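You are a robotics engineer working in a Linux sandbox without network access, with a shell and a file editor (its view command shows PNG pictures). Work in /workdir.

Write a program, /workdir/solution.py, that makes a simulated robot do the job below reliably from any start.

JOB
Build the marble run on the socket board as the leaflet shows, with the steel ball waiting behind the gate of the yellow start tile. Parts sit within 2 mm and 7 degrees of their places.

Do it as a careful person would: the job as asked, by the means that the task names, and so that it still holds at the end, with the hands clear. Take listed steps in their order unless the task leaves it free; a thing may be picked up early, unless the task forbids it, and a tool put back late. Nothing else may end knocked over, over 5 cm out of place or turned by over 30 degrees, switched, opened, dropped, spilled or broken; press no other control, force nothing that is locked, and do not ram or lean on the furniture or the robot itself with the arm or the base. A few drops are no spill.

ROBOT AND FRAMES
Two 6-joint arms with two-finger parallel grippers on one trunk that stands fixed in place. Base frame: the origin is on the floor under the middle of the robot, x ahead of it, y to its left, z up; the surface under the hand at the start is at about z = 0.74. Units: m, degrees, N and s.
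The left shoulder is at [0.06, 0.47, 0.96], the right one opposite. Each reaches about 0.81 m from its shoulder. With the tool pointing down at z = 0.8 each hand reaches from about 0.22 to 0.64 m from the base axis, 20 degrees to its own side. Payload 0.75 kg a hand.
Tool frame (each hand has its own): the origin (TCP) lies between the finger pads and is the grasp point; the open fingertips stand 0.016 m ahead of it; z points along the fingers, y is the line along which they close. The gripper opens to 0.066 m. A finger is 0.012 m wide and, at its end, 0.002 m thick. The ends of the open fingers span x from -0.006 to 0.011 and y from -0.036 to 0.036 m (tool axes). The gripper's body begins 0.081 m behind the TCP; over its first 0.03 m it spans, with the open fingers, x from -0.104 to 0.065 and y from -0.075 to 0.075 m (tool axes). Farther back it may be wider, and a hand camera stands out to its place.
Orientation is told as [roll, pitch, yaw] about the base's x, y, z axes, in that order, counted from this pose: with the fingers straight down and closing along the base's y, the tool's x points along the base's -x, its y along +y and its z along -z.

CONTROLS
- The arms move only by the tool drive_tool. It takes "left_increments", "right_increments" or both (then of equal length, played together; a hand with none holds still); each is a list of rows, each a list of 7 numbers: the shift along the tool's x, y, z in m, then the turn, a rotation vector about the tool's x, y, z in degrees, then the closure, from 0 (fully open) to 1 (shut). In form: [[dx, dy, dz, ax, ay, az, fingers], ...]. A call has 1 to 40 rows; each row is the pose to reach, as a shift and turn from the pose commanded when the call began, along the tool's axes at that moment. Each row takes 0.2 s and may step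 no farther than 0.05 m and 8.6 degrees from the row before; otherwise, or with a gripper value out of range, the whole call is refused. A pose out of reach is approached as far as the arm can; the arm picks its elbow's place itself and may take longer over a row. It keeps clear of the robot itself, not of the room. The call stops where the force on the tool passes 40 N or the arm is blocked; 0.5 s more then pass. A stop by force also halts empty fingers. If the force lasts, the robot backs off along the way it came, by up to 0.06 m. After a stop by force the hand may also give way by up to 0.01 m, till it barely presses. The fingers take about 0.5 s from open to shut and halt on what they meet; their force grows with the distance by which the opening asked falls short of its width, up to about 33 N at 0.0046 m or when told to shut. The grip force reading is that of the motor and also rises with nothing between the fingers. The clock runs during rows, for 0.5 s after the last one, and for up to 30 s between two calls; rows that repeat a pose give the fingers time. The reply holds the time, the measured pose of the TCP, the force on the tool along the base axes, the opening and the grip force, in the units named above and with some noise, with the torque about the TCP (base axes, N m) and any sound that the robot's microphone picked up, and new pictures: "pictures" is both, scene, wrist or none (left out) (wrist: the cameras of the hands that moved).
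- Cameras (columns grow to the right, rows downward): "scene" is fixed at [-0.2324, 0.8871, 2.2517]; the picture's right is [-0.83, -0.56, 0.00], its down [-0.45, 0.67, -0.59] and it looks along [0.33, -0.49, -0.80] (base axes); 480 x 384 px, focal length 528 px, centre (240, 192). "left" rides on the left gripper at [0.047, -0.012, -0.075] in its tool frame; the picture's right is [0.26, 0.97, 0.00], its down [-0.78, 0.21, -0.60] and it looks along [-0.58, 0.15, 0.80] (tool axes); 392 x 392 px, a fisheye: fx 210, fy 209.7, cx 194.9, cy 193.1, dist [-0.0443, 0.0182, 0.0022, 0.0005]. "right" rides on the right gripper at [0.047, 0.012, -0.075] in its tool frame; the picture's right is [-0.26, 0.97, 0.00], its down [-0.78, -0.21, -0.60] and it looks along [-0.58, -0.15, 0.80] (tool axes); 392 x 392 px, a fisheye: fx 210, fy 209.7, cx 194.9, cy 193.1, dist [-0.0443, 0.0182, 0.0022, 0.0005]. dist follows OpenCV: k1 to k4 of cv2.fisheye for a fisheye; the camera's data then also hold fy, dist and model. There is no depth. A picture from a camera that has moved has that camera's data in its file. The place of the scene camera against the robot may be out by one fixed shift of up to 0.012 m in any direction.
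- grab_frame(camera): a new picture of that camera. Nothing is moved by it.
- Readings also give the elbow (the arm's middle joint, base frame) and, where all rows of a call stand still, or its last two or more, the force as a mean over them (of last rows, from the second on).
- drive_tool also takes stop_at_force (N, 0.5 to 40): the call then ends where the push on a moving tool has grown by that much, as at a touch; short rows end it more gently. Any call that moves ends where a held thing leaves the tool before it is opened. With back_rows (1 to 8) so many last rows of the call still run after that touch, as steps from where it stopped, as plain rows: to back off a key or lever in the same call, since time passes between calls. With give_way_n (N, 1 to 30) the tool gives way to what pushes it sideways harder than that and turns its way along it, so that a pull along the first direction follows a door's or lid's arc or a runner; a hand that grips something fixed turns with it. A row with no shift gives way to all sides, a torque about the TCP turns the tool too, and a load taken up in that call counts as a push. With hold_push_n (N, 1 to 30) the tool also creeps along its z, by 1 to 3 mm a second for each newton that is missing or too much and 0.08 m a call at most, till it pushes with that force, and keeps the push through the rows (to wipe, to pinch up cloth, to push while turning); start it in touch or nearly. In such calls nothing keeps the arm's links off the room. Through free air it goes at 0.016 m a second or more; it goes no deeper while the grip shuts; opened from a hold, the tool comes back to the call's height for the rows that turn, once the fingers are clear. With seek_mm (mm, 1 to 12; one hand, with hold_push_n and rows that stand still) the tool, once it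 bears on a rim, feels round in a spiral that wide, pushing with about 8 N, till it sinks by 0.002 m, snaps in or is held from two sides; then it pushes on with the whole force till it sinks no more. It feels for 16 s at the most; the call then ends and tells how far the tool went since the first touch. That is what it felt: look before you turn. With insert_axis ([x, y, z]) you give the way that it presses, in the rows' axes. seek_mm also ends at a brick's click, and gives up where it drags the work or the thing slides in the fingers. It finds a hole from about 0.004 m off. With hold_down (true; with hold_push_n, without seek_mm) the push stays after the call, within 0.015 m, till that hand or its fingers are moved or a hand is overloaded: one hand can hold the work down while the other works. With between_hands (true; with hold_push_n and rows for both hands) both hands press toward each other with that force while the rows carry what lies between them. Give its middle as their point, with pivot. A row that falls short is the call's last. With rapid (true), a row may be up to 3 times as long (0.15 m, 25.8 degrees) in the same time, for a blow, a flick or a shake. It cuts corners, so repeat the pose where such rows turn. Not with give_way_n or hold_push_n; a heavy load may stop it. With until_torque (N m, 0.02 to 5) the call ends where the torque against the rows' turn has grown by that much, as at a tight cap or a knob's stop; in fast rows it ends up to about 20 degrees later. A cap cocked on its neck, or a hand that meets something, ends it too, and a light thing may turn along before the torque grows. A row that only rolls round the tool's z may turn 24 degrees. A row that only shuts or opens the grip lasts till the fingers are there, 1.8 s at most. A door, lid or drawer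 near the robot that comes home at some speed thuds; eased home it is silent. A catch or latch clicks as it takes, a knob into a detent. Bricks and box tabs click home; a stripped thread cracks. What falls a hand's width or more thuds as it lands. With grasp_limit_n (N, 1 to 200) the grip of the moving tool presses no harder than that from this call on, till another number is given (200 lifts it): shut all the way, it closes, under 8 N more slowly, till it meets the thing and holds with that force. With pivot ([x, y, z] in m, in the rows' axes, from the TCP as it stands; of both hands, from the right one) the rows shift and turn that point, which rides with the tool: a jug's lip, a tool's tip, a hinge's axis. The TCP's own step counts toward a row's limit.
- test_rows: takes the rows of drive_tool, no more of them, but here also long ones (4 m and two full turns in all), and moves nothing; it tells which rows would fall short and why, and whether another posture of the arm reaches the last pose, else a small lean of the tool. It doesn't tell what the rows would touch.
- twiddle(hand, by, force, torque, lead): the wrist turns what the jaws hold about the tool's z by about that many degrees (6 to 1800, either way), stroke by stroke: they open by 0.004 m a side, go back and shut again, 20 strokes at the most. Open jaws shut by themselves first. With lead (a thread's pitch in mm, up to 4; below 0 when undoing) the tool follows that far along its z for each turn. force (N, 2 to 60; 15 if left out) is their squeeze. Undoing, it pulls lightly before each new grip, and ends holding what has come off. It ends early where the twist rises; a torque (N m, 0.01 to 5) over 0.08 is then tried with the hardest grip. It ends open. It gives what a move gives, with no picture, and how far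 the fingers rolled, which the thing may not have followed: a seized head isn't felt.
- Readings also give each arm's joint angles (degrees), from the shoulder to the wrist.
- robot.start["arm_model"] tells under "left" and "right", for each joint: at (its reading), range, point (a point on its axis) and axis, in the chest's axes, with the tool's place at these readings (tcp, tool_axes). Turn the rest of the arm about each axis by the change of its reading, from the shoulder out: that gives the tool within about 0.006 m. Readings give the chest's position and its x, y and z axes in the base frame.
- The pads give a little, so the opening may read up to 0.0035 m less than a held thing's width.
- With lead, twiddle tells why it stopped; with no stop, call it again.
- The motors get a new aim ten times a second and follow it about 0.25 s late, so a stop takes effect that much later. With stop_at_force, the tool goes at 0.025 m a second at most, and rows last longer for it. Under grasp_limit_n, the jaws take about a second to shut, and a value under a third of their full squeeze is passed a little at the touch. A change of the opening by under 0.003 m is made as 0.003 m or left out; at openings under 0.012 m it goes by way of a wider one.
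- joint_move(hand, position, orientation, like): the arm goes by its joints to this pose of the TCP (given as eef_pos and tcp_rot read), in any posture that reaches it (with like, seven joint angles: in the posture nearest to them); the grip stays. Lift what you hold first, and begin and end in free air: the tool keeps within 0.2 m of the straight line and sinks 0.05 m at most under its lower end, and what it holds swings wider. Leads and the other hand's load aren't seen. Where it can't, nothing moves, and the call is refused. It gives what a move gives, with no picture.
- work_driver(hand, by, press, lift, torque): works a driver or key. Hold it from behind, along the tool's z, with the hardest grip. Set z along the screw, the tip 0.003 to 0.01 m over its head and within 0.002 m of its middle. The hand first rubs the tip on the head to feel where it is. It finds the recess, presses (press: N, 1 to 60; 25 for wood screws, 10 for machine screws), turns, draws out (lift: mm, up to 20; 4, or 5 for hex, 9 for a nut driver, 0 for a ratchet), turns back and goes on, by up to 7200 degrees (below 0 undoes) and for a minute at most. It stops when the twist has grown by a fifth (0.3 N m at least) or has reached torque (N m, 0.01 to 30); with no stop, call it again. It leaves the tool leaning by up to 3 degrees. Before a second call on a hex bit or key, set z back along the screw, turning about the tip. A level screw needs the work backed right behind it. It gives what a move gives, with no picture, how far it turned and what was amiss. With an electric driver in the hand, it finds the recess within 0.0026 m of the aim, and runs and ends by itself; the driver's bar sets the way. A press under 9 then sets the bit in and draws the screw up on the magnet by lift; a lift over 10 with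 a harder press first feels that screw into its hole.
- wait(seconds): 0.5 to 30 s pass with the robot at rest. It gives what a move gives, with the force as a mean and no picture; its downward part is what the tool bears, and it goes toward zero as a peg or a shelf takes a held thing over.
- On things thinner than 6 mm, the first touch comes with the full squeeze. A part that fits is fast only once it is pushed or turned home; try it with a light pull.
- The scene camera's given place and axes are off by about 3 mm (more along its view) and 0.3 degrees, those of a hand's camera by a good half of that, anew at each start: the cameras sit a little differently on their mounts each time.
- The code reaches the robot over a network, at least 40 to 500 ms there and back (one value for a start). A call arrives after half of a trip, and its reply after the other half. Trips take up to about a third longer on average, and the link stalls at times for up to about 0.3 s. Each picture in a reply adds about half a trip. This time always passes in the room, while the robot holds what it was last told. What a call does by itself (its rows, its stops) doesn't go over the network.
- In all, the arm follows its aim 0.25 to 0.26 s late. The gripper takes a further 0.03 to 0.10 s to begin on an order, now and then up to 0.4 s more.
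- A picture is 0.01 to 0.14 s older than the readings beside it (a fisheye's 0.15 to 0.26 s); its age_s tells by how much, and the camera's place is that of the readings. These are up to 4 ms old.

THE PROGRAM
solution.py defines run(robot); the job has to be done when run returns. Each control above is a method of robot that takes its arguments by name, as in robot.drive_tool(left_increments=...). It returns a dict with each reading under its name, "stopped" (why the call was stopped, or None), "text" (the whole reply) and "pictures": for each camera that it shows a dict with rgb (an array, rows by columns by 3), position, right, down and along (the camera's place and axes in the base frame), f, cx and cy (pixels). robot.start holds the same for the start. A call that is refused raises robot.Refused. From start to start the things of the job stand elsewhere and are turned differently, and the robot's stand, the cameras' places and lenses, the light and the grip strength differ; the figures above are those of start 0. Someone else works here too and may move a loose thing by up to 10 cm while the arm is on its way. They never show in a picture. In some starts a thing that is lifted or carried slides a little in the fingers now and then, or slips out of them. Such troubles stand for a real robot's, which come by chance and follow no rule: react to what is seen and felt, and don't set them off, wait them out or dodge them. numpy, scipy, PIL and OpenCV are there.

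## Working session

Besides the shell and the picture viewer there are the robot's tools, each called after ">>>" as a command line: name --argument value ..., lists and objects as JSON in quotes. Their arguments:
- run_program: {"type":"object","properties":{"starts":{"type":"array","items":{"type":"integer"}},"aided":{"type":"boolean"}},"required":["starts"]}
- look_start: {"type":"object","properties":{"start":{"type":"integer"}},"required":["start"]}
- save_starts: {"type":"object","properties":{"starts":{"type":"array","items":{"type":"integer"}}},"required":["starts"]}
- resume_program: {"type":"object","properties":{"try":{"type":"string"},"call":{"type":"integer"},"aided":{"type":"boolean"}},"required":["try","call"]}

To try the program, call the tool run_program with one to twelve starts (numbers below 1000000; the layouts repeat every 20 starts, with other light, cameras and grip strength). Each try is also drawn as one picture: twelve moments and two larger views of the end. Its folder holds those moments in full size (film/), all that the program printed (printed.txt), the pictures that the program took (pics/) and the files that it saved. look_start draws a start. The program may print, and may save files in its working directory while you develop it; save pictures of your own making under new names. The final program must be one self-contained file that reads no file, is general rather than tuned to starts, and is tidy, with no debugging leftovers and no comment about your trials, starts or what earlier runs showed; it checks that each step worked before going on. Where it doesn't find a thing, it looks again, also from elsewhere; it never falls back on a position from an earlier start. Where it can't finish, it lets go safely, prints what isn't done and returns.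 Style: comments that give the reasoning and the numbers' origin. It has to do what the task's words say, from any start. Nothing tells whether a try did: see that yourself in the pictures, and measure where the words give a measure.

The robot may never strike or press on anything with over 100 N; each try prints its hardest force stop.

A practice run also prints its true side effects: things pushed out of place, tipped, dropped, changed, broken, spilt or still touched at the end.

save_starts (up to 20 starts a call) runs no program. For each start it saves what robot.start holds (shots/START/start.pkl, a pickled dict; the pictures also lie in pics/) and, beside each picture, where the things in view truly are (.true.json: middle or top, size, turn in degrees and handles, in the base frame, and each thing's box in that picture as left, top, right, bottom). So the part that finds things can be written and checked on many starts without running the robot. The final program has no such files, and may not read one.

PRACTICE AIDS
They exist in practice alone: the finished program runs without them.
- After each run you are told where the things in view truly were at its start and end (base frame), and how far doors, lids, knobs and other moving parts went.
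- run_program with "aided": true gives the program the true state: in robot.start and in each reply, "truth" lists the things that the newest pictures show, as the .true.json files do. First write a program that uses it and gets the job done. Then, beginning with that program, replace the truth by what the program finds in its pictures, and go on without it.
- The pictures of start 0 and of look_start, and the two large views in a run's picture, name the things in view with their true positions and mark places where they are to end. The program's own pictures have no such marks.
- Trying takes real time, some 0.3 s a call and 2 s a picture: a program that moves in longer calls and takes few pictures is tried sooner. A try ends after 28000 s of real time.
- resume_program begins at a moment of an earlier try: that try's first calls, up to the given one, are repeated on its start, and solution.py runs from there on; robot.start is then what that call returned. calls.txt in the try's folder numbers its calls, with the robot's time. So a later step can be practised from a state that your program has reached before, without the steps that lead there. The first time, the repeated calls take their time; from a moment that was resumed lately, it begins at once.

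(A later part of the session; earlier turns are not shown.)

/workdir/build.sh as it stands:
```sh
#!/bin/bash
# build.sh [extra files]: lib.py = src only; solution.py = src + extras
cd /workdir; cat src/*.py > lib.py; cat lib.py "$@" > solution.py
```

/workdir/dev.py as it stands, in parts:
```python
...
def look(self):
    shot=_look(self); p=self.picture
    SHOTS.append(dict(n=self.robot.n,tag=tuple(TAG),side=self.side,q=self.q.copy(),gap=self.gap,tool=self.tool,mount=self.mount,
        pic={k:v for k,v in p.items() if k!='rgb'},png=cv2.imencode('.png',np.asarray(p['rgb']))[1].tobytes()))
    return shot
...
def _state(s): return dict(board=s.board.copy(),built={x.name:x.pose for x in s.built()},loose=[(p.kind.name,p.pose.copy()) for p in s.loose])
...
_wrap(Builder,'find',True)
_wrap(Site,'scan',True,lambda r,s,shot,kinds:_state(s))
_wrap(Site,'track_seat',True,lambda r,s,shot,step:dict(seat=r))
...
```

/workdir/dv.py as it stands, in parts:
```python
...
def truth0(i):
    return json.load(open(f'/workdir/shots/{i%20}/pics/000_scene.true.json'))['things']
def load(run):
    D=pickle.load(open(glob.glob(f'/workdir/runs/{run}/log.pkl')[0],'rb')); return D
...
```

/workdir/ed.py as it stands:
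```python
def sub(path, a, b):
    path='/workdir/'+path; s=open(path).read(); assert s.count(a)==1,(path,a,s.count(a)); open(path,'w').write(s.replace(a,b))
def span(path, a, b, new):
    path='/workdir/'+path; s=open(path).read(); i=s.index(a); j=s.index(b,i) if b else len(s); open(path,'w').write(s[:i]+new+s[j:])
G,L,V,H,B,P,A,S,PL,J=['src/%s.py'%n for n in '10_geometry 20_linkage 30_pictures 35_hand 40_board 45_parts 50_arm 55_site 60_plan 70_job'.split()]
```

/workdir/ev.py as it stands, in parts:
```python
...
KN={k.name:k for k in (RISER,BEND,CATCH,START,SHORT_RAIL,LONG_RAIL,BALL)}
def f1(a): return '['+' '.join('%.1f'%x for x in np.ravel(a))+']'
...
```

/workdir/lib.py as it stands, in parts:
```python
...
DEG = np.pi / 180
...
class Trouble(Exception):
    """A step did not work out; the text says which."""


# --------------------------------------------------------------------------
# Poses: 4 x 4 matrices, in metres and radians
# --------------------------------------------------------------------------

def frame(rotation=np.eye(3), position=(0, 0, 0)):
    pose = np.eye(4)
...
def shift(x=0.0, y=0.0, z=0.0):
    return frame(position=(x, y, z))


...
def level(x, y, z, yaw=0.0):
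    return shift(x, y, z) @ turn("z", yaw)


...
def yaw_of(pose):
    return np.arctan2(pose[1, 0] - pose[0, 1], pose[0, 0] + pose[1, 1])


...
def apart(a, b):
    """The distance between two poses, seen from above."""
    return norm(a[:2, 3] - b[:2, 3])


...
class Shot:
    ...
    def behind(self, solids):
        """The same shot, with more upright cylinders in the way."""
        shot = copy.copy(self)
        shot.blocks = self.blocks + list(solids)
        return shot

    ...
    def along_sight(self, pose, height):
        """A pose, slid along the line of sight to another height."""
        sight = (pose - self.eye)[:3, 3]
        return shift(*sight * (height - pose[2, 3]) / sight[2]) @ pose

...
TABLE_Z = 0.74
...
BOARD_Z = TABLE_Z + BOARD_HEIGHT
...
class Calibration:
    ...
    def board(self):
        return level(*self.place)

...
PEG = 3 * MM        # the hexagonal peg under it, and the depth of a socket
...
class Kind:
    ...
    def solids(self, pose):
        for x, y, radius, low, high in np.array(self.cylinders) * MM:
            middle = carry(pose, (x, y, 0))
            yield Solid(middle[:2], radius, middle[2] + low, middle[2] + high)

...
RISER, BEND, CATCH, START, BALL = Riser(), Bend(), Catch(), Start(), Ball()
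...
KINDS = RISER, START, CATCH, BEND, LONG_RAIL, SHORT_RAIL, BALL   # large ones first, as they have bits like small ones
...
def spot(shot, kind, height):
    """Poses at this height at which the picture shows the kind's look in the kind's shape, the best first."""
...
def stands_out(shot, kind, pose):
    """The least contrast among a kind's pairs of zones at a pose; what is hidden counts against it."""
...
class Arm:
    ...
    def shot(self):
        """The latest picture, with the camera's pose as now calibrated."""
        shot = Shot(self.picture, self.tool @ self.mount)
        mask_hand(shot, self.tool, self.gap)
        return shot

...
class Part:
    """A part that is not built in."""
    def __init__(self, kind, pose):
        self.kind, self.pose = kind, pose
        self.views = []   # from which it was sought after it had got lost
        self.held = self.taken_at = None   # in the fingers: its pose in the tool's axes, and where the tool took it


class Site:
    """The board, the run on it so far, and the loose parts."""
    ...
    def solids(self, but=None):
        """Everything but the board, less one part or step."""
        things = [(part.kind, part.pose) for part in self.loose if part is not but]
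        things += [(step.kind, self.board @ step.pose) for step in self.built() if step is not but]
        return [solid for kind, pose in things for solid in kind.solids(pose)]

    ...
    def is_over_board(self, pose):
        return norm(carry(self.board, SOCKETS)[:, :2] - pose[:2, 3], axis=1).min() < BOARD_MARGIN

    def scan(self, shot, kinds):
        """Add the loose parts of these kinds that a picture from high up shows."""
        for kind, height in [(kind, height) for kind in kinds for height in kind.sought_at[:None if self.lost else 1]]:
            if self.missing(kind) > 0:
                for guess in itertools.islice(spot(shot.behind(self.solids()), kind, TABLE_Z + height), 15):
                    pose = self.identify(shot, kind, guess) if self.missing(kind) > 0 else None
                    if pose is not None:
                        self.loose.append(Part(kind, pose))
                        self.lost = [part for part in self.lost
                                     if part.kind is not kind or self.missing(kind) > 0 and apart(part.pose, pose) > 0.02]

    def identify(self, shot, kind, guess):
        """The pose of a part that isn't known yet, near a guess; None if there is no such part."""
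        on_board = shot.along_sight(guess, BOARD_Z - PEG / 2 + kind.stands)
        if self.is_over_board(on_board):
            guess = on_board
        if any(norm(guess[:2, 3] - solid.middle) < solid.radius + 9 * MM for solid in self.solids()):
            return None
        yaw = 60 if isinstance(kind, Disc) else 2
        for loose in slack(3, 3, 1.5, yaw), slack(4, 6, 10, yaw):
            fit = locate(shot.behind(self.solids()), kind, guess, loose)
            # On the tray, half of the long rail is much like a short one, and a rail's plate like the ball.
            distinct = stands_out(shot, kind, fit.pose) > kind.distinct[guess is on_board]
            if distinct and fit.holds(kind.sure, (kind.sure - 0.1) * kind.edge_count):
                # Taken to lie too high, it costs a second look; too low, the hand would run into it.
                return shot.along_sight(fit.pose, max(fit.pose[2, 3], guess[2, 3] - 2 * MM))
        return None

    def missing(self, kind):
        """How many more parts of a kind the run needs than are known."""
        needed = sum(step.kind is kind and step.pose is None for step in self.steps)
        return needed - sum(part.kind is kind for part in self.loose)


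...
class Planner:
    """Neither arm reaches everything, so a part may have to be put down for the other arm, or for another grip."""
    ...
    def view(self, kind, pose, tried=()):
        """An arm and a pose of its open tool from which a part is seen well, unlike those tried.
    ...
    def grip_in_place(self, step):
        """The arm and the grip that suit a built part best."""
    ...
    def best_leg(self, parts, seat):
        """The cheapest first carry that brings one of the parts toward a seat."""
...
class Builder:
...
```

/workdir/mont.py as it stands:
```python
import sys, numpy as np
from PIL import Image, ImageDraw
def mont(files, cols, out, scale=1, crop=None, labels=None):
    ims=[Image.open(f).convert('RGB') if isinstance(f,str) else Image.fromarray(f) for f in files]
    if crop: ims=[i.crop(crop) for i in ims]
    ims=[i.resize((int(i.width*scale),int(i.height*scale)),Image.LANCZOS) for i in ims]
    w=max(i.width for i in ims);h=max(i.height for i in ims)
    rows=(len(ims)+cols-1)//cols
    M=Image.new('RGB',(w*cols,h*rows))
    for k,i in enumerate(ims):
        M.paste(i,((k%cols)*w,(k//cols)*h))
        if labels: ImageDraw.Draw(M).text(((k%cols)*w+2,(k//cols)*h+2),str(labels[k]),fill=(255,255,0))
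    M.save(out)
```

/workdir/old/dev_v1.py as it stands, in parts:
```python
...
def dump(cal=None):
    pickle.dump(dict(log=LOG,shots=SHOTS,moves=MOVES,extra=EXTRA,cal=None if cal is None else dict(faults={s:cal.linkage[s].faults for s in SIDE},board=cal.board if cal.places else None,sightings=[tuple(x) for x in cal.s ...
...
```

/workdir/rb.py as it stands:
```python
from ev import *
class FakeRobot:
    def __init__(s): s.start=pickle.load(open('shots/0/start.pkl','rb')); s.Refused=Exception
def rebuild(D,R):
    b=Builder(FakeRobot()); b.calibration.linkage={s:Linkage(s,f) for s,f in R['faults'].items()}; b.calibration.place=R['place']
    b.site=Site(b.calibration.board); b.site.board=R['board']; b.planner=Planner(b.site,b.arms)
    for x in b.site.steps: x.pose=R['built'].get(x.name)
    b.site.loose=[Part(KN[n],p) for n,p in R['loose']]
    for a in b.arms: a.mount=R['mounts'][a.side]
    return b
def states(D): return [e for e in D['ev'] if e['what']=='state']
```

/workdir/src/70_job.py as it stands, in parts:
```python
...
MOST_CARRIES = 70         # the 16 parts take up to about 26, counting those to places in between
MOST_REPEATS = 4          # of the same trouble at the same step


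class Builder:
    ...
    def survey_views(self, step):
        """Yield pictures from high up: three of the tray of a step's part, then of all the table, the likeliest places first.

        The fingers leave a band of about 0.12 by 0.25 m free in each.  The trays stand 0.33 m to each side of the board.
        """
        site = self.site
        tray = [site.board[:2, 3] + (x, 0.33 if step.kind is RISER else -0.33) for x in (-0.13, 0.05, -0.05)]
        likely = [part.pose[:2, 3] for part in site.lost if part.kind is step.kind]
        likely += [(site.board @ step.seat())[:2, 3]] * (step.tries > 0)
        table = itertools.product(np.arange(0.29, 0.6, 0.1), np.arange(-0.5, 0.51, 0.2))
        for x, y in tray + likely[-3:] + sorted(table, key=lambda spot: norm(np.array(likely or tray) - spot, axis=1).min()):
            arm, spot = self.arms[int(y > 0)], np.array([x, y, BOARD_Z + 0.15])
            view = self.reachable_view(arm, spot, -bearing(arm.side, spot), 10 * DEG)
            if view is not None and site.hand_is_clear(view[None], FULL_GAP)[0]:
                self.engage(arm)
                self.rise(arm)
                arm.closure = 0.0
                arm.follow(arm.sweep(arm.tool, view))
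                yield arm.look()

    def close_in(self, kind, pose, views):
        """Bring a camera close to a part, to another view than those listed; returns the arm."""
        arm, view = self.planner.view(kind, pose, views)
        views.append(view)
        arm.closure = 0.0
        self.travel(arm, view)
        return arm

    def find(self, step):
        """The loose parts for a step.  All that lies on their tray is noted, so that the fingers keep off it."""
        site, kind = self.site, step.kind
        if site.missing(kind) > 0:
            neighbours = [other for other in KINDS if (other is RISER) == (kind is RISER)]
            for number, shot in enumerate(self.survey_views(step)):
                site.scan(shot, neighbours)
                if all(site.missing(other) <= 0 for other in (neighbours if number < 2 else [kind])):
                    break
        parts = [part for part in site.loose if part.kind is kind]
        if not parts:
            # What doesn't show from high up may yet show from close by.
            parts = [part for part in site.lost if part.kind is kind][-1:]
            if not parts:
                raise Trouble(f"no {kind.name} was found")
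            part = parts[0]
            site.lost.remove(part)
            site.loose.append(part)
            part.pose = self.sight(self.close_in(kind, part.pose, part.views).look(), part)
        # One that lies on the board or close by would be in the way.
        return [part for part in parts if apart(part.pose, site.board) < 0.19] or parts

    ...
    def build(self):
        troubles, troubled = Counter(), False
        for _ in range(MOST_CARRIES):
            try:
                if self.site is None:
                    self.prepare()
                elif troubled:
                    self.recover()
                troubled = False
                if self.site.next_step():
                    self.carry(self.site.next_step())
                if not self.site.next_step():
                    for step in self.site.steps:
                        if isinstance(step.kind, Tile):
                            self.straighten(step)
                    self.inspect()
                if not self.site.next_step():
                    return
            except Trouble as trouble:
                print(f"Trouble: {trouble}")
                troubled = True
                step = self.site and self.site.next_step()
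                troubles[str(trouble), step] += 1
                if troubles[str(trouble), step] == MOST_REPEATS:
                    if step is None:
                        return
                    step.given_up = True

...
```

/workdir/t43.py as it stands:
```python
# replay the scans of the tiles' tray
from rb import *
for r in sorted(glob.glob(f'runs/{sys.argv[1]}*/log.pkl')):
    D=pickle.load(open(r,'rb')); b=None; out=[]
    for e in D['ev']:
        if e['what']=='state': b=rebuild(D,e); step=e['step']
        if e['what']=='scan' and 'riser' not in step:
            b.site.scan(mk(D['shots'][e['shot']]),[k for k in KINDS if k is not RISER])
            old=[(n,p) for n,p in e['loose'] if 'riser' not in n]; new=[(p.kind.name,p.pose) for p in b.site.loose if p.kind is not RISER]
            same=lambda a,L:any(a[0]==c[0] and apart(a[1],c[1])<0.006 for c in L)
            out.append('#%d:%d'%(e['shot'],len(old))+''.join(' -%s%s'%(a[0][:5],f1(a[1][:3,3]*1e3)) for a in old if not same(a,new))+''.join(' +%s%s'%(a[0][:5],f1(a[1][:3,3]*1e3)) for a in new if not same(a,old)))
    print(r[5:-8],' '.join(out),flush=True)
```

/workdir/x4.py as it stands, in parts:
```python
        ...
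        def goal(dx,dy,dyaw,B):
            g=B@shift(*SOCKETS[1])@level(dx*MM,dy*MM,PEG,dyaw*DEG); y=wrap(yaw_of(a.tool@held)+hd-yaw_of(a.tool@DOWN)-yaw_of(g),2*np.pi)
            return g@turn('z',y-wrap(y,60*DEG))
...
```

View /workdir/v/a.png

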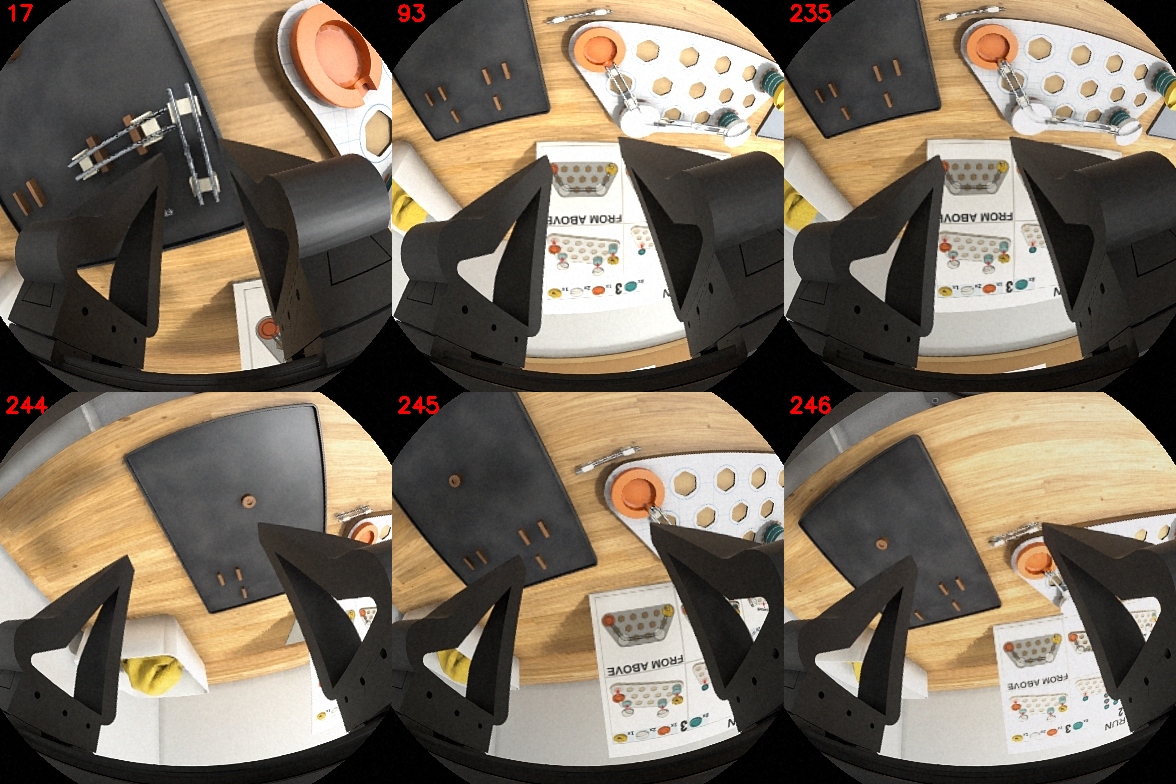

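View /workdir/runs/032_start176/film.png

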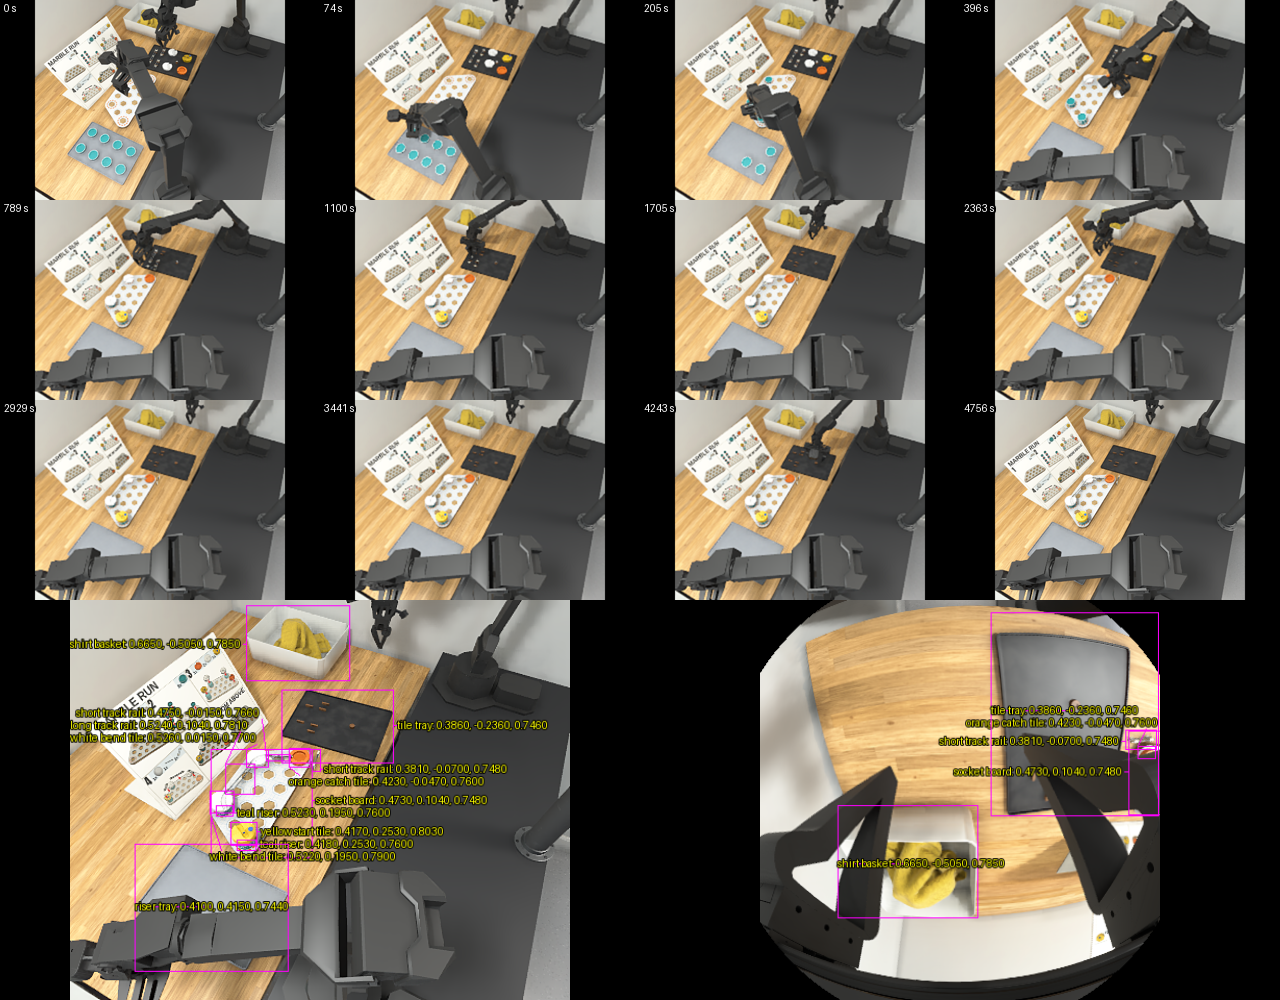

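```bash
cd /workdir && export OMP_NUM_THREADS=1 OPENBLAS_NUM_THREADS=1 && ./build.sh dev.py && cat > t50.py <<'EOF'
# candidates of scans: stands_out at the guess, accepted or not, time
from rb import *
import time
rows=[]
for r in sorted(glob.glob(f'runs/{sys.argv[1]}*/log.pkl')):
    D=pickle.load(open(r,'rb')); b=None; seen=0
    for e in D['ev']:
        if e['what']=='state': b=rebuild(D,e); step=e['step']
        if e['what']=='scan' and 'riser' not in step and seen<int(sys.argv[2]):
            seen+=1; S=b.site; s=mk(D['shots'][e['shot']])
            for kind in KINDS[1:]:
                for h in kind.sought_at:
                    if S.missing(kind)<=0: continue
                    t=time.time(); gs=list(itertools.islice(spot(s.behind(S.solids()),kind,TABLE_Z+h),15)); t1=time.time()-t
                    for i,g in enumerate(gs):
                        if S.missing(kind)<=0: break
                        ob=s.along_sight(g,BOARD_Z-PEG/2+kind.stands); on=S.is_over_board(ob)
                        so=stands_out(s,kind,ob if on else g); t=time.time(); p=S.identify(s,kind,g)
                        rows.append((kind.name,on,i,so,p is not None,time.time()-t,t1))
                        if p is not None: S.loose.append(Part(kind,p))
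pickle.dump(rows,open(sys.argv[3],'wb'))
EOF
(timeout 400 python3 t50.py 031 5 r1.pkl & timeout 400 python3 t50.py 032 24 r2.pkl; wait); python3 - <<'EOF'
import pickle,numpy as np,glob
np.set_printoptions(precision=2,suppress=True,linewidth=200)
rows=sum([pickle.load(open(f,'rb')) for f in glob.glob('/workdir/r[12].pkl')],[])
for n in sorted({r[0] for r in rows}):
    R=[r for r in rows if r[0]==n]; T=[r for r in R if r[4]]; F=[r for r in R if not r[4] and r[5]>0.02]
    print(n,len(T),'true so',np.sort([r[3] for r in T])[:8],'rank',np.sort([r[2] for r in T])[-5:],'| false',len(F),np.percentile([r[3] for r in F] or [0],[10,50,75,90]),'t %.2f spot %.2f'%(np.mean([r[5] for r in F] or [0]),np.mean([r[6] for r in R])))
EOF
```

```text
long track rail 16 true so [0.04 0.18 0.29 0.34 0.35 0.35 0.44 0.46] rank [0 0 0 0 0] | false 30 [-1.   -0.61 -0.07  0.  ] t 0.39 spot 0.56
orange catch tile 12 true so [0.42 0.66 0.91 0.92 0.96 0.99 0.99 0.99] rank [0 0 0 0 0] | false 1 [0.6 0.6 0.6 0.6] t 0.14 spot 0.02
short track rail 32 true so [0.   0.11 0.29 0.3  0.32 0.32 0.33 0.33] rank [1 1 1 1 5] | false 709 [-0.8  -0.01  0.06  0.16] t 0.32 spot 1.02
steel ball 17 true so [0.59 0.67 0.72 0.72 0.72 0.75 0.81 0.81] rank [0 0 0 0 1] | false 14 [-0.29  0.13  0.43  0.45] t 0.15 spot 0.20
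white bend tile 24 true so [0.53 0.55 0.57 0.63 0.71 0.73 0.74 0.78] rank [1 1 1 1 1] | false 0 [0. 0. 0. 0.] t 0.00 spot 0.03
yellow start tile 12 true so [0.88 0.91 0.91 0.92 0.92 0.92 0.92 0.92] rank [0 0 0 0 0] | false 0 [0. 0. 0. 0.] t 0.00 spot 0.02
```

```bash
cd /workdir && export OMP_NUM_THREADS=1 OPENBLAS_NUM_THREADS=1 && python3 - <<'EOF'
from ed import *
span(S,'    def scan(self, shot, kinds):','    def identify(','''    def scan(self, shot, kinds, fallen=False):
        """Add the loose parts of these kinds that a picture shows, as they are laid out or also as they lie fallen."""
        for kind, height in [(kind, height) for kind in kinds for height in kind.sought_at[:None if fallen else 1]]:
            if self.missing(kind) > 0:
                # The real ones are nearly always first among what looks like them.
                for guess in itertools.islice(spot(shot.behind(self.solids()), kind, TABLE_Z + height), self.missing(kind) + 5):
                    pose = self.identify(shot, kind, guess) if self.missing(kind) > 0 else None
                    if pose is not None:
                        self.loose.append(Part(kind, pose))
                        self.lost = [part for part in self.lost
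                                     if part.kind is not kind or self.missing(kind) > 0 and apart(part.pose, pose) > 0.02]

''')
sub(S,'''        self.views = []   # from which it was sought after it had got lost
''','')
sub(S,"needed = sum(step.kind is kind and step.pose is None for step in self.steps)","needed = sum(step.kind is kind and step.pose is None and not step.given_up for step in self.steps)")
span(J,'''        if not parts:
            # What doesn't show from high up''','''        # One that lies on the board or close by''','''        if not parts:
            raise NotFound(f"no {kind.name} was found")
''')
sub(J,"site.scan(shot, neighbours)","site.scan(shot, neighbours, fallen=number > 2)")
sub(J,'''                yield arm.look()
''','''                yield arm.look()
        # What doesn't show from high up may yet show from close by.
        for part in [part for part in site.lost if part.kind is step.kind]:
            yield self.close_in(part.kind, part.pose, []).look()
''')
sub(J,"MOST_REPEATS = 4          # of the same trouble at the same step\n","")
sub(J,"== MOST_REPEATS:","== trouble.repeats:")
sub(G,'''    """A step did not work out; the text says which."""
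''','''    """A step did not work out; the text says which."""

    repeats = 4   # after the same one so often, the step is given up


class NotFound(Trouble):
    repeats = 2   # each search takes in the whole table
''')
sub('dev.py',"lambda r,s,shot,kinds:_state(s)","lambda r,s,shot,kinds,**k:_state(s)")
EOF
./build.sh dev.py; sed -n '/def survey_views/,/def sight(/p' src/70_job.py;  (timeout 550 python3 t43.py 031_start16 > o1.txt & timeout 550 python3 t43.py 031_start17 > o2.txt; wait); cut -c1-200 o1.txt o2.txt
```

```text
    def survey_views(self, step):
        """Yield pictures from high up: three of the tray of a step's part, then of all the table, the likeliest places first.

        The fingers leave a band of about 0.12 by 0.25 m free in each.  The trays stand 0.33 m to each side of the board.
        """
        site = self.site
        tray = [site.board[:2, 3] + (x, 0.33 if step.kind is RISER else -0.33) for x in (-0.13, 0.05, -0.05)]
        likely = [part.pose[:2, 3] for part in site.lost if part.kind is step.kind]
        likely += [(site.board @ step.seat())[:2, 3]] * (step.tries > 0)
        table = itertools.product(np.arange(0.29, 0.6, 0.1), np.arange(-0.5, 0.51, 0.2))
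        for x, y in tray + likely[-3:] + sorted(table, key=lambda spot: norm(np.array(likely or tray) - spot, axis=1).min()):
            arm, spot = self.arms[int(y > 0)], np.array([x, y, BOARD_Z + 0.15])
            view = self.reachable_view(arm, spot, -bearing(arm.side, spot), 10 * DEG)
            if view is not None and site.hand_is_clear(view[None], FULL_GAP)[0]:
                self.engage(arm)
                self.rise(arm)
                arm.closure = 0.0
                arm.follow(arm.sweep(arm.tool, view))
                yield arm.look()
        # What doesn't show from high up may yet show from close by.
        for part in [part for part in site.lost if part.kind is step.kind]:
            yield self.close_in(part.kind, part.pose, []).look()

    def close_in(self, kind, pose, views):
        """Bring a camera close to a part, to another view than those listed; returns the arm."""
        arm, view = self.planner.view(kind, pose, views)
        views.append(view)
        arm.closure = 0.0
        self.travel(arm, view)
        return arm

    def find(self, step):
        """The loose parts for a step.  All that lies on their tray is noted, so that the fingers keep off it."""
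        site, kind = self.site, step.kind
        if site.missing(kind) > 0:
            neighbours = [other for other in KINDS if (other is RISER) == (kind is RISER)]
            for number, shot in enumerate(self.survey_views(step)):
                site.scan(shot, neighbours, fallen=number > 2)
                if all(site.missing(other) <= 0 for other in (neighbours if number < 2 else [kind])):
                    break
        parts = [part for part in site.loose if part.kind is kind]
        if not parts:
            raise NotFound(f"no {kind.name} was found")
        # One that lies on the board or close by would be in the way.
        return [part for part in parts if apart(part.pose, site.board) < 0.19] or parts

    def sight(self, shot, part):
031_start163 #58:7 #59:7 #60:8
031_start164 #66:7 #67:8
031_start166 #79:8
031_start168 #67:6 #68:8 #118:1 #119:1 #120:1 #121:1 +short[369.9 64.6 752.0] #122:2 #127:1 #128:1 #129:1 #130:1 +short[369.3 64.6 754.6] #131:1 +short[369.3 64.6 754.6] #132:1 +short[369.3 64.6 754.6
031_start170 #61:6 #62:8
031_start171 #67:6 #68:7 #69:8
031_start172 #57:7 #58:8
031_start173 #69:7 #70:8
031_start175 #66:7 #67:8
031_start176 #63:6 #64:6 #65:7 #72:7
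031_start177 #68:6 #69:8
031_start178 #69:7 #70:8
```

```bash
cd /workdir && export OMP_NUM_THREADS=1 OPENBLAS_NUM_THREADS=1 && cat > t51.py <<'EOF'
# does a scan find a part in close pictures?
from rb import *
from collections import defaultdict
res=defaultdict(list)
for r in sorted(glob.glob(f'runs/{sys.argv[1]}*/log.pkl')):
    D=pickle.load(open(r,'rb')); n=0
    for e in D['ev']:
        if e['what']=='state': b=rebuild(D,e)
        if e['what']=='scan': b.site.loose=[Part(KN[n_],p) for n_,p in e['loose']]
        if e['what']=='locate' and e['phase']=='approach' and ('riser' not in e['kind'] or (n:=n+1)<3):
            kind=KN[e['kind']]; P=e['fit'][0]; keep=b.site.loose; b.site.loose=[p for p in keep if apart(p.pose,P)>0.02]; k=len(b.site.loose)
            b.site.scan(mk(D['shots'][e['shot']]),[kind],True)
            new=b.site.loose[k:]; b.site.loose=keep
            res[e['kind'][:6],'tray' if abs(P[1,3]-b.site.board[1,3])>0.2 else 'relay'].append('+' if any(apart(p.pose,P)<0.008 for p in new) else 'F' if new else '.')
for k in sorted(res): print(k,''.join(res[k]))
EOF
(timeout 550 python3 t51.py 031_start16 > o1.txt & timeout 550 python3 t51.py 031_start17 > o2.txt; wait); cut -c1-200 o1.txt o2.txt
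```

```text
('long t', 'relay') ++++
('long t', 'tray') .+++
('orange', 'relay') +
('orange', 'tray') ++++
('short ', 'relay') ++++
('short ', 'tray') +++.+++++
('steel ', 'relay') ...+....
('steel ', 'tray') ........
('teal r', 'relay') +
('teal r', 'tray') +++++++
('white ', 'relay') +++++
('white ', 'tray') ++++++++
('yellow', 'relay') +++
('yellow', 'tray') ++++
('long t', 'relay') ++
('long t', 'tray') +++.++++
('orange', 'tray') ++++++++
('short ', 'relay') ++++++++
('short ', 'tray') +++++.++++++++++
('steel ', 'relay') .+.....+.+..
('steel ', 'tray') ..........+..+..
('teal r', 'relay') ++
('teal r', 'tray') ++++++++++++++
('white ', 'relay') ++.++++++
('white ', 'tray') ++++++++++++++++
('yellow', 'relay') ++++++++
('yellow', 'tray') ++++++++
```

```bash
cd /workdir && export OMP_NUM_THREADS=1 OPENBLAS_NUM_THREADS=1 && cat t34.py; python3 - <<'EOF'
from dv import *
for i in range(20):
    T=truth0(i); g=lambda n:[t for t in T if t['name']==n]
    b=g('socket board')[0]; tt=g('tile tray'); rt=g('riser tray'); lr=g('long track rail')
    print(i,np.array(b['centre'][:2]),'%.0f'%b['yaw'],'| tile tray',*[(np.round(t['centre'][:2],3).tolist(),round(t['yaw'])) for t in tt],'| riser tray',*[np.round(t['centre'][:2],3).tolist() for t in rt],'long',*[np.round(t['centre'][:2],3).tolist() for t in lr])
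EOF
```

```text
# the whole plan for each layout
from rb import *
b=Builder(FakeRobot())
for i in map(int,sys.argv[1].split(',')):
    TT=truth0(i); T=[t for t in TT if 'board' in t['name']][0]
    b.site=S=Site(level(T['centre'][0],T['centre'][1],0.756,T['yaw']*DEG)); b.planner=P=Planner(S,b.arms); out=[]
    S.loose=[Part(KN[t['name']],level(*t['centre'][:2],TABLE_Z+KN[t['name']].sought_at[0],t['yaw']*DEG)) for t in TT if t['name'] in KN]
    for x in S.steps:
        seat=S.board@x.seat(); parts=[p for p in S.loose if p.kind is x.kind]; o=''
        for _ in range(4):
            if not parts: break
            try: leg=P.best_leg(parts,seat)
            except Trouble: o+='NONE'; break
            tool=leg.goal@leg.grip; o+='%s%.0f'%(leg.arm.side[0].upper(),np.degrees(np.arccos(-tool[2,2])))
            if leg.final: S.loose.remove(leg.part); break
            leg.part.pose=leg.goal; parts=[leg.part]
        out.append(x.name.replace('riser ','r').replace(' of tower ','/').replace('the ','').replace('rail from tower ','R').replace(' to ','').replace(' tile','').replace('white ','').replace('orange ','').replace('yellow ','').replace(' behind gate','')+':'+o)
        x.pose=x.seat()
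    print('%2d'%i,' '.join(out),flush=True)
0 [0.49 0.03] -94 | tile tray | riser tray long [0.552, -0.299]
1 [ 0.54 -0.01] -91 | tile tray | riser tray long [0.605, -0.329]
2 [0.56 0.01] -87 | tile tray | riser tray long [0.597, -0.346]
3 [0.56 0.11] -95 | tile tray | riser tray long [0.598, -0.238]
4 [0.49 0.1 ] -96 | tile tray | riser tray long [0.554, -0.23]
5 [0.44 0.  ] -101 | tile tray | riser tray long [0.504, -0.338]
6 [0.5  0.09] 99 | tile tray | riser tray long [0.575, -0.254]
7 [0.51 0.03] -93 | tile tray | riser tray long [0.553, -0.302]
8 [0.51 0.07] -87 | tile tray | riser tray long [0.572, -0.245]
9 [ 0.46 -0.03] -89 | tile tray | riser tray long [0.508, -0.346]
10 [0.52 0.04] -89 | tile tray | riser tray long [0.571, -0.278]
11 [0.45 0.  ] -94 | tile tray | riser tray long [0.527, -0.329]
12 [0.45 0.06] -86 | tile tray | riser tray long [0.497, -0.293]
13 [ 0.45 -0.02] -92 | tile tray | riser tray long [0.531, -0.35]
14 [0.55 0.01] -86 | tile tray | riser tray long [0.618, -0.334]
15 [0.44 0.01] -89 | tile tray | riser tray long [0.513, -0.339]
16 [0.47 0.1 ] -89 | tile tray | riser tray long [0.494, -0.231]
17 [ 0.49 -0.01] -104 | tile tray | riser tray long [0.572, -0.345]
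18 [0.44 0.08] -84 | tile tray | riser tray long [0.522, -0.245]
19 [0.46 0.02] -92 | tile tray | riser tray long [0.521, -0.299]
```

```bash
cd /workdir && export OMP_NUM_THREADS=1 OPENBLAS_NUM_THREADS=1 && cat > t52.py <<'EOF'
# the whole plan for made-up layouts
from rb import *
b=Builder(FakeRobot()); TT=truth0(10)
def layout(seed):
    r=np.random.default_rng(seed); off=r.choice([-0.05,0,0.05],2); flip=r.random()<float(sys.argv[3])
    board=level(*(np.array([0.5,0.048])+off+r.uniform(-1,1,2)*(0.025,0.03)),0.756,(r.uniform(-14,14)+(90 if flip else -90))*DEG)
    tray=level(*(np.array([0.447,-0.293])+off+r.uniform(-1,1,2)*(0.018,0.012)),0,r.uniform(-6,6)*DEG)@shift(-0.458,0.28)
    parts=[]
    for t in TT:
        if t['name'] in KN:
            k=KN[t['name']]; p=level(*t['centre'][:2],TABLE_Z+k.sought_at[0],t['yaw']*DEG)
            parts.append(Part(k,shift(*off)@p if k is RISER else tray@p))
    if not any(p.kind is BALL for p in parts): parts.append(Part(BALL,tray@level(0.412,-0.279,0.757)))
    return board,parts
for i in range(int(sys.argv[1]),int(sys.argv[2])):
    board,parts=layout(i); b.site=S=Site(board); b.planner=P=Planner(S,b.arms); out=[]; S.loose=parts; worst=0
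    for x in S.steps:
        seat=S.board@x.seat(); parts=[p for p in S.loose if p.kind is x.kind]; o=''; bad=False
        for _ in range(4):
            if not parts: o+='nopart'; bad=True; break
            try: leg=P.best_leg(parts,seat)
            except Trouble: o+='NONE'; bad=True; break
            tool=leg.goal@leg.grip; o+='%s%.0f'%(leg.arm.side[0].upper(),np.degrees(np.arccos(-tool[2,2])))
            if leg.final:
                S.loose.remove(leg.part)
                if leg.cost>15: bad=True; o+='(c%.0f)'%leg.cost
                break
            leg.part.pose=leg.goal; parts=[leg.part]
        else: bad=True; o+='LOOP'
        x.pose=x.seat()
        try: P.view(x.kind,seat)
        except Trouble: o+='NOVIEW'; bad=True
        if bad: out.append(x.name.replace('riser ','r').replace(' of tower ','/').replace('the ','').replace('rail from tower ','R').replace(' to ','').replace(' tile','').replace('white ','').replace('orange ','').replace('yellow ','').replace(' behind gate','')+':'+o)
    for x in S.steps:
        if isinstance(x.kind,Tile):
            try: P.grip_in_place(x)
            except Trouble: out.append('nogrip'+x.name[-1])
    print('%3d'%i,f1(board[:2,3]*1e3),'%.0f'%(yaw_of(board)/DEG),' '.join(out),flush=True)
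EOF
(timeout 500 python3 t52.py 0 45 0 > o1.txt & timeout 500 python3 t52.py 100 125 1 > o2.txt; wait); cut -c1-200 o1.txt o2.txt
```

```text
  0 [527.0 19.0] -81 
  1 [482.2 74.9] -95 
  2 [565.7 -26.5] -87 
  3 [565.1 2.9] -101 
  4 [573.8 72.9] -87 r1/3:NONE bend/3:NONE nogrip3
  5 [550.8 85.1] -102 
  6 [493.5 40.5] -76 
  7 [563.8 31.5] -96 R23:R47(c21)
  8 [540.9 15.3] -80 
  9 [505.2 114.7] -84 
 10 [566.4 77.0] -90 r1/3:L0R45(c26) bend/3:R45(c26)
 11 [455.1 -30.3] -100 
 12 [484.5 -21.2] -94 
 13 [565.6 83.7] -102 
 14 [460.1 119.6] -86 
 15 [542.2 70.7] -88 
 16 [479.7 38.9] -87 
 17 [552.9 90.1] -98 r1/3:L40(c16)
 18 [539.0 23.0] -77 
 19 [488.7 21.6] -95 
 20 [531.1 -0.6] -93 
 21 [460.5 73.3] -86 
 22 [529.4 57.2] -91 
 23 [431.4 74.8] -86 
 24 [503.7 -1.6] -88 
 25 [485.8 -9.9] -104 
 26 [528.4 60.8] -81 
 27 [431.1 87.4] -78 
 28 [513.3 69.9] -103 
 29 [551.0 -16.1] -100 
 30 [429.6 3.6] -82 
 31 [508.6 96.4] -85 
 32 [543.9 -12.6] -85 
 33 [570.4 33.3] -88 R23:R10L33(c17)
 34 [437.1 7.1] -90 
 35 [471.8 74.8] -101 
 36 [519.7 -7.8] -85 
 37 [428.4 110.2] -95 
 38 [461.0 56.1] -78 
 39 [531.8 36.4] -88 
 40 [522.1 71.6] -85 
 41 [481.3 117.6] -80 
 42 [467.9 109.8] -101 
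 43 [476.0 68.4] -88 
 44 [545.3 26.2] -99 
100 [539.4 70.6] 103 
101 [464.2 103.5] 84 
102 [516.2 -14.2] 95 
103 [484.1 19.6] 100 
104 [535.8 75.5] 87 
105 [429.8 48.4] 87 
106 [481.1 95.9] 103 
107 [450.1 62.1] 90 
108 [430.9 89.0] 83 
109 [512.5 37.9] 93 
110 [510.6 98.1] 83 
111 [500.3 7.5] 97 
112 [464.9 -31.0] 78 
113 [432.2 4.6] 89 
114 [446.7 110.2] 93 
115 [502.2 117.3] 76 R23:NONE
116 [472.9 25.1] 90 
117 [455.2 89.6] 90 
118 [488.9 80.9] 91 
119 [516.0 76.6] 97 
120 [437.6 107.2] 92 
121 [466.2 52.8] 93 
122 [543.9 80.6] 99 
123 [436.0 79.1] 81 
124 [573.5 112.9] 94 r1/1:L10R45(c27) r2/1:L10R45(c26) r3/1:L10R45(c25) r4/1:L10R45(c25) start/1:R20R45(c24) R23:NONE
```

```bash
cd /workdir && ls && cat build.sh && wc -l src/* && ls runs | tail -20
```

```text
X.pkl
a1.py
a2.py
a3.py
a4.py
a5.py
a6.py
a7.py
build.sh
c8.py
cal0.pkl
dev.py
dv.py
e1.py
e2.py
ed.py
ev.py
geo.py
kin.py
lib.py
m1.py
m2.py
m3.py
m4.py
m5.py
mont.py
mv.py
o1.txt
o2.txt
old
p1.py
pics
plan_after.txt
plan_before.txt
r1.pkl
r2.pkl
r_ACD.pkl
r_ACD3.pkl
r_ACDany.pkl
r_ACDany3.pkl
r_AD.pkl
r_ADany3.pkl
r_mid3.pkl
r_old.pkl
r_old3.pkl
rails.pkl
rb.py
res.py
resume.py
runs
shots
solution.py
src
start0
t1.py
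t10.py
t11.py
t12.py
t13.py
t14.py
t15.py
t16.py
t17.py
t18.py
t19.py
t2.py
t20.py
t21.py
t22.py
t23.py
t24.py
t25.py
t26.py
t27.py
t28.py
t29.py
t3.py
t30.py
t31.py
t32.py
t33.py
t34.py
t35.py
t36.py
t37.py
t38.py
t39.py
t4.py
t40.py
t41.py
t42.py
t43.py
t44.py
t45.py
t46.py
t47.py
t48.py
t49.py
t5.py
t50.py
t51.py
t52.py
t6.py
t7.py
t8.py
t9.py
v
vis.py
x3.py
x4.py
xlib.py
#!/bin/bash
# build.sh [extra files]: lib.py = src only; solution.py = src + extras
cd /workdir; cat src/*.py > lib.py; cat lib.py "$@" > solution.py
  106 src/10_geometry.py
  113 src/20_linkage.py
  226 src/30_pictures.py
   85 src/35_hand.py
  110 src/40_board.py
  458 src/45_parts.py
  184 src/50_arm.py
  193 src/55_site.py
  109 src/60_plan.py
  444 src/70_job.py
 2028 total
029_start142
029_start145
029_start147
029_start149
029_start154
029_start159
030_start149
031_start163
031_start164
031_start166
031_start168
031_start170
031_start171
031_start172
031_start173
031_start175
031_start176
031_start177
031_start178
032_start176
```

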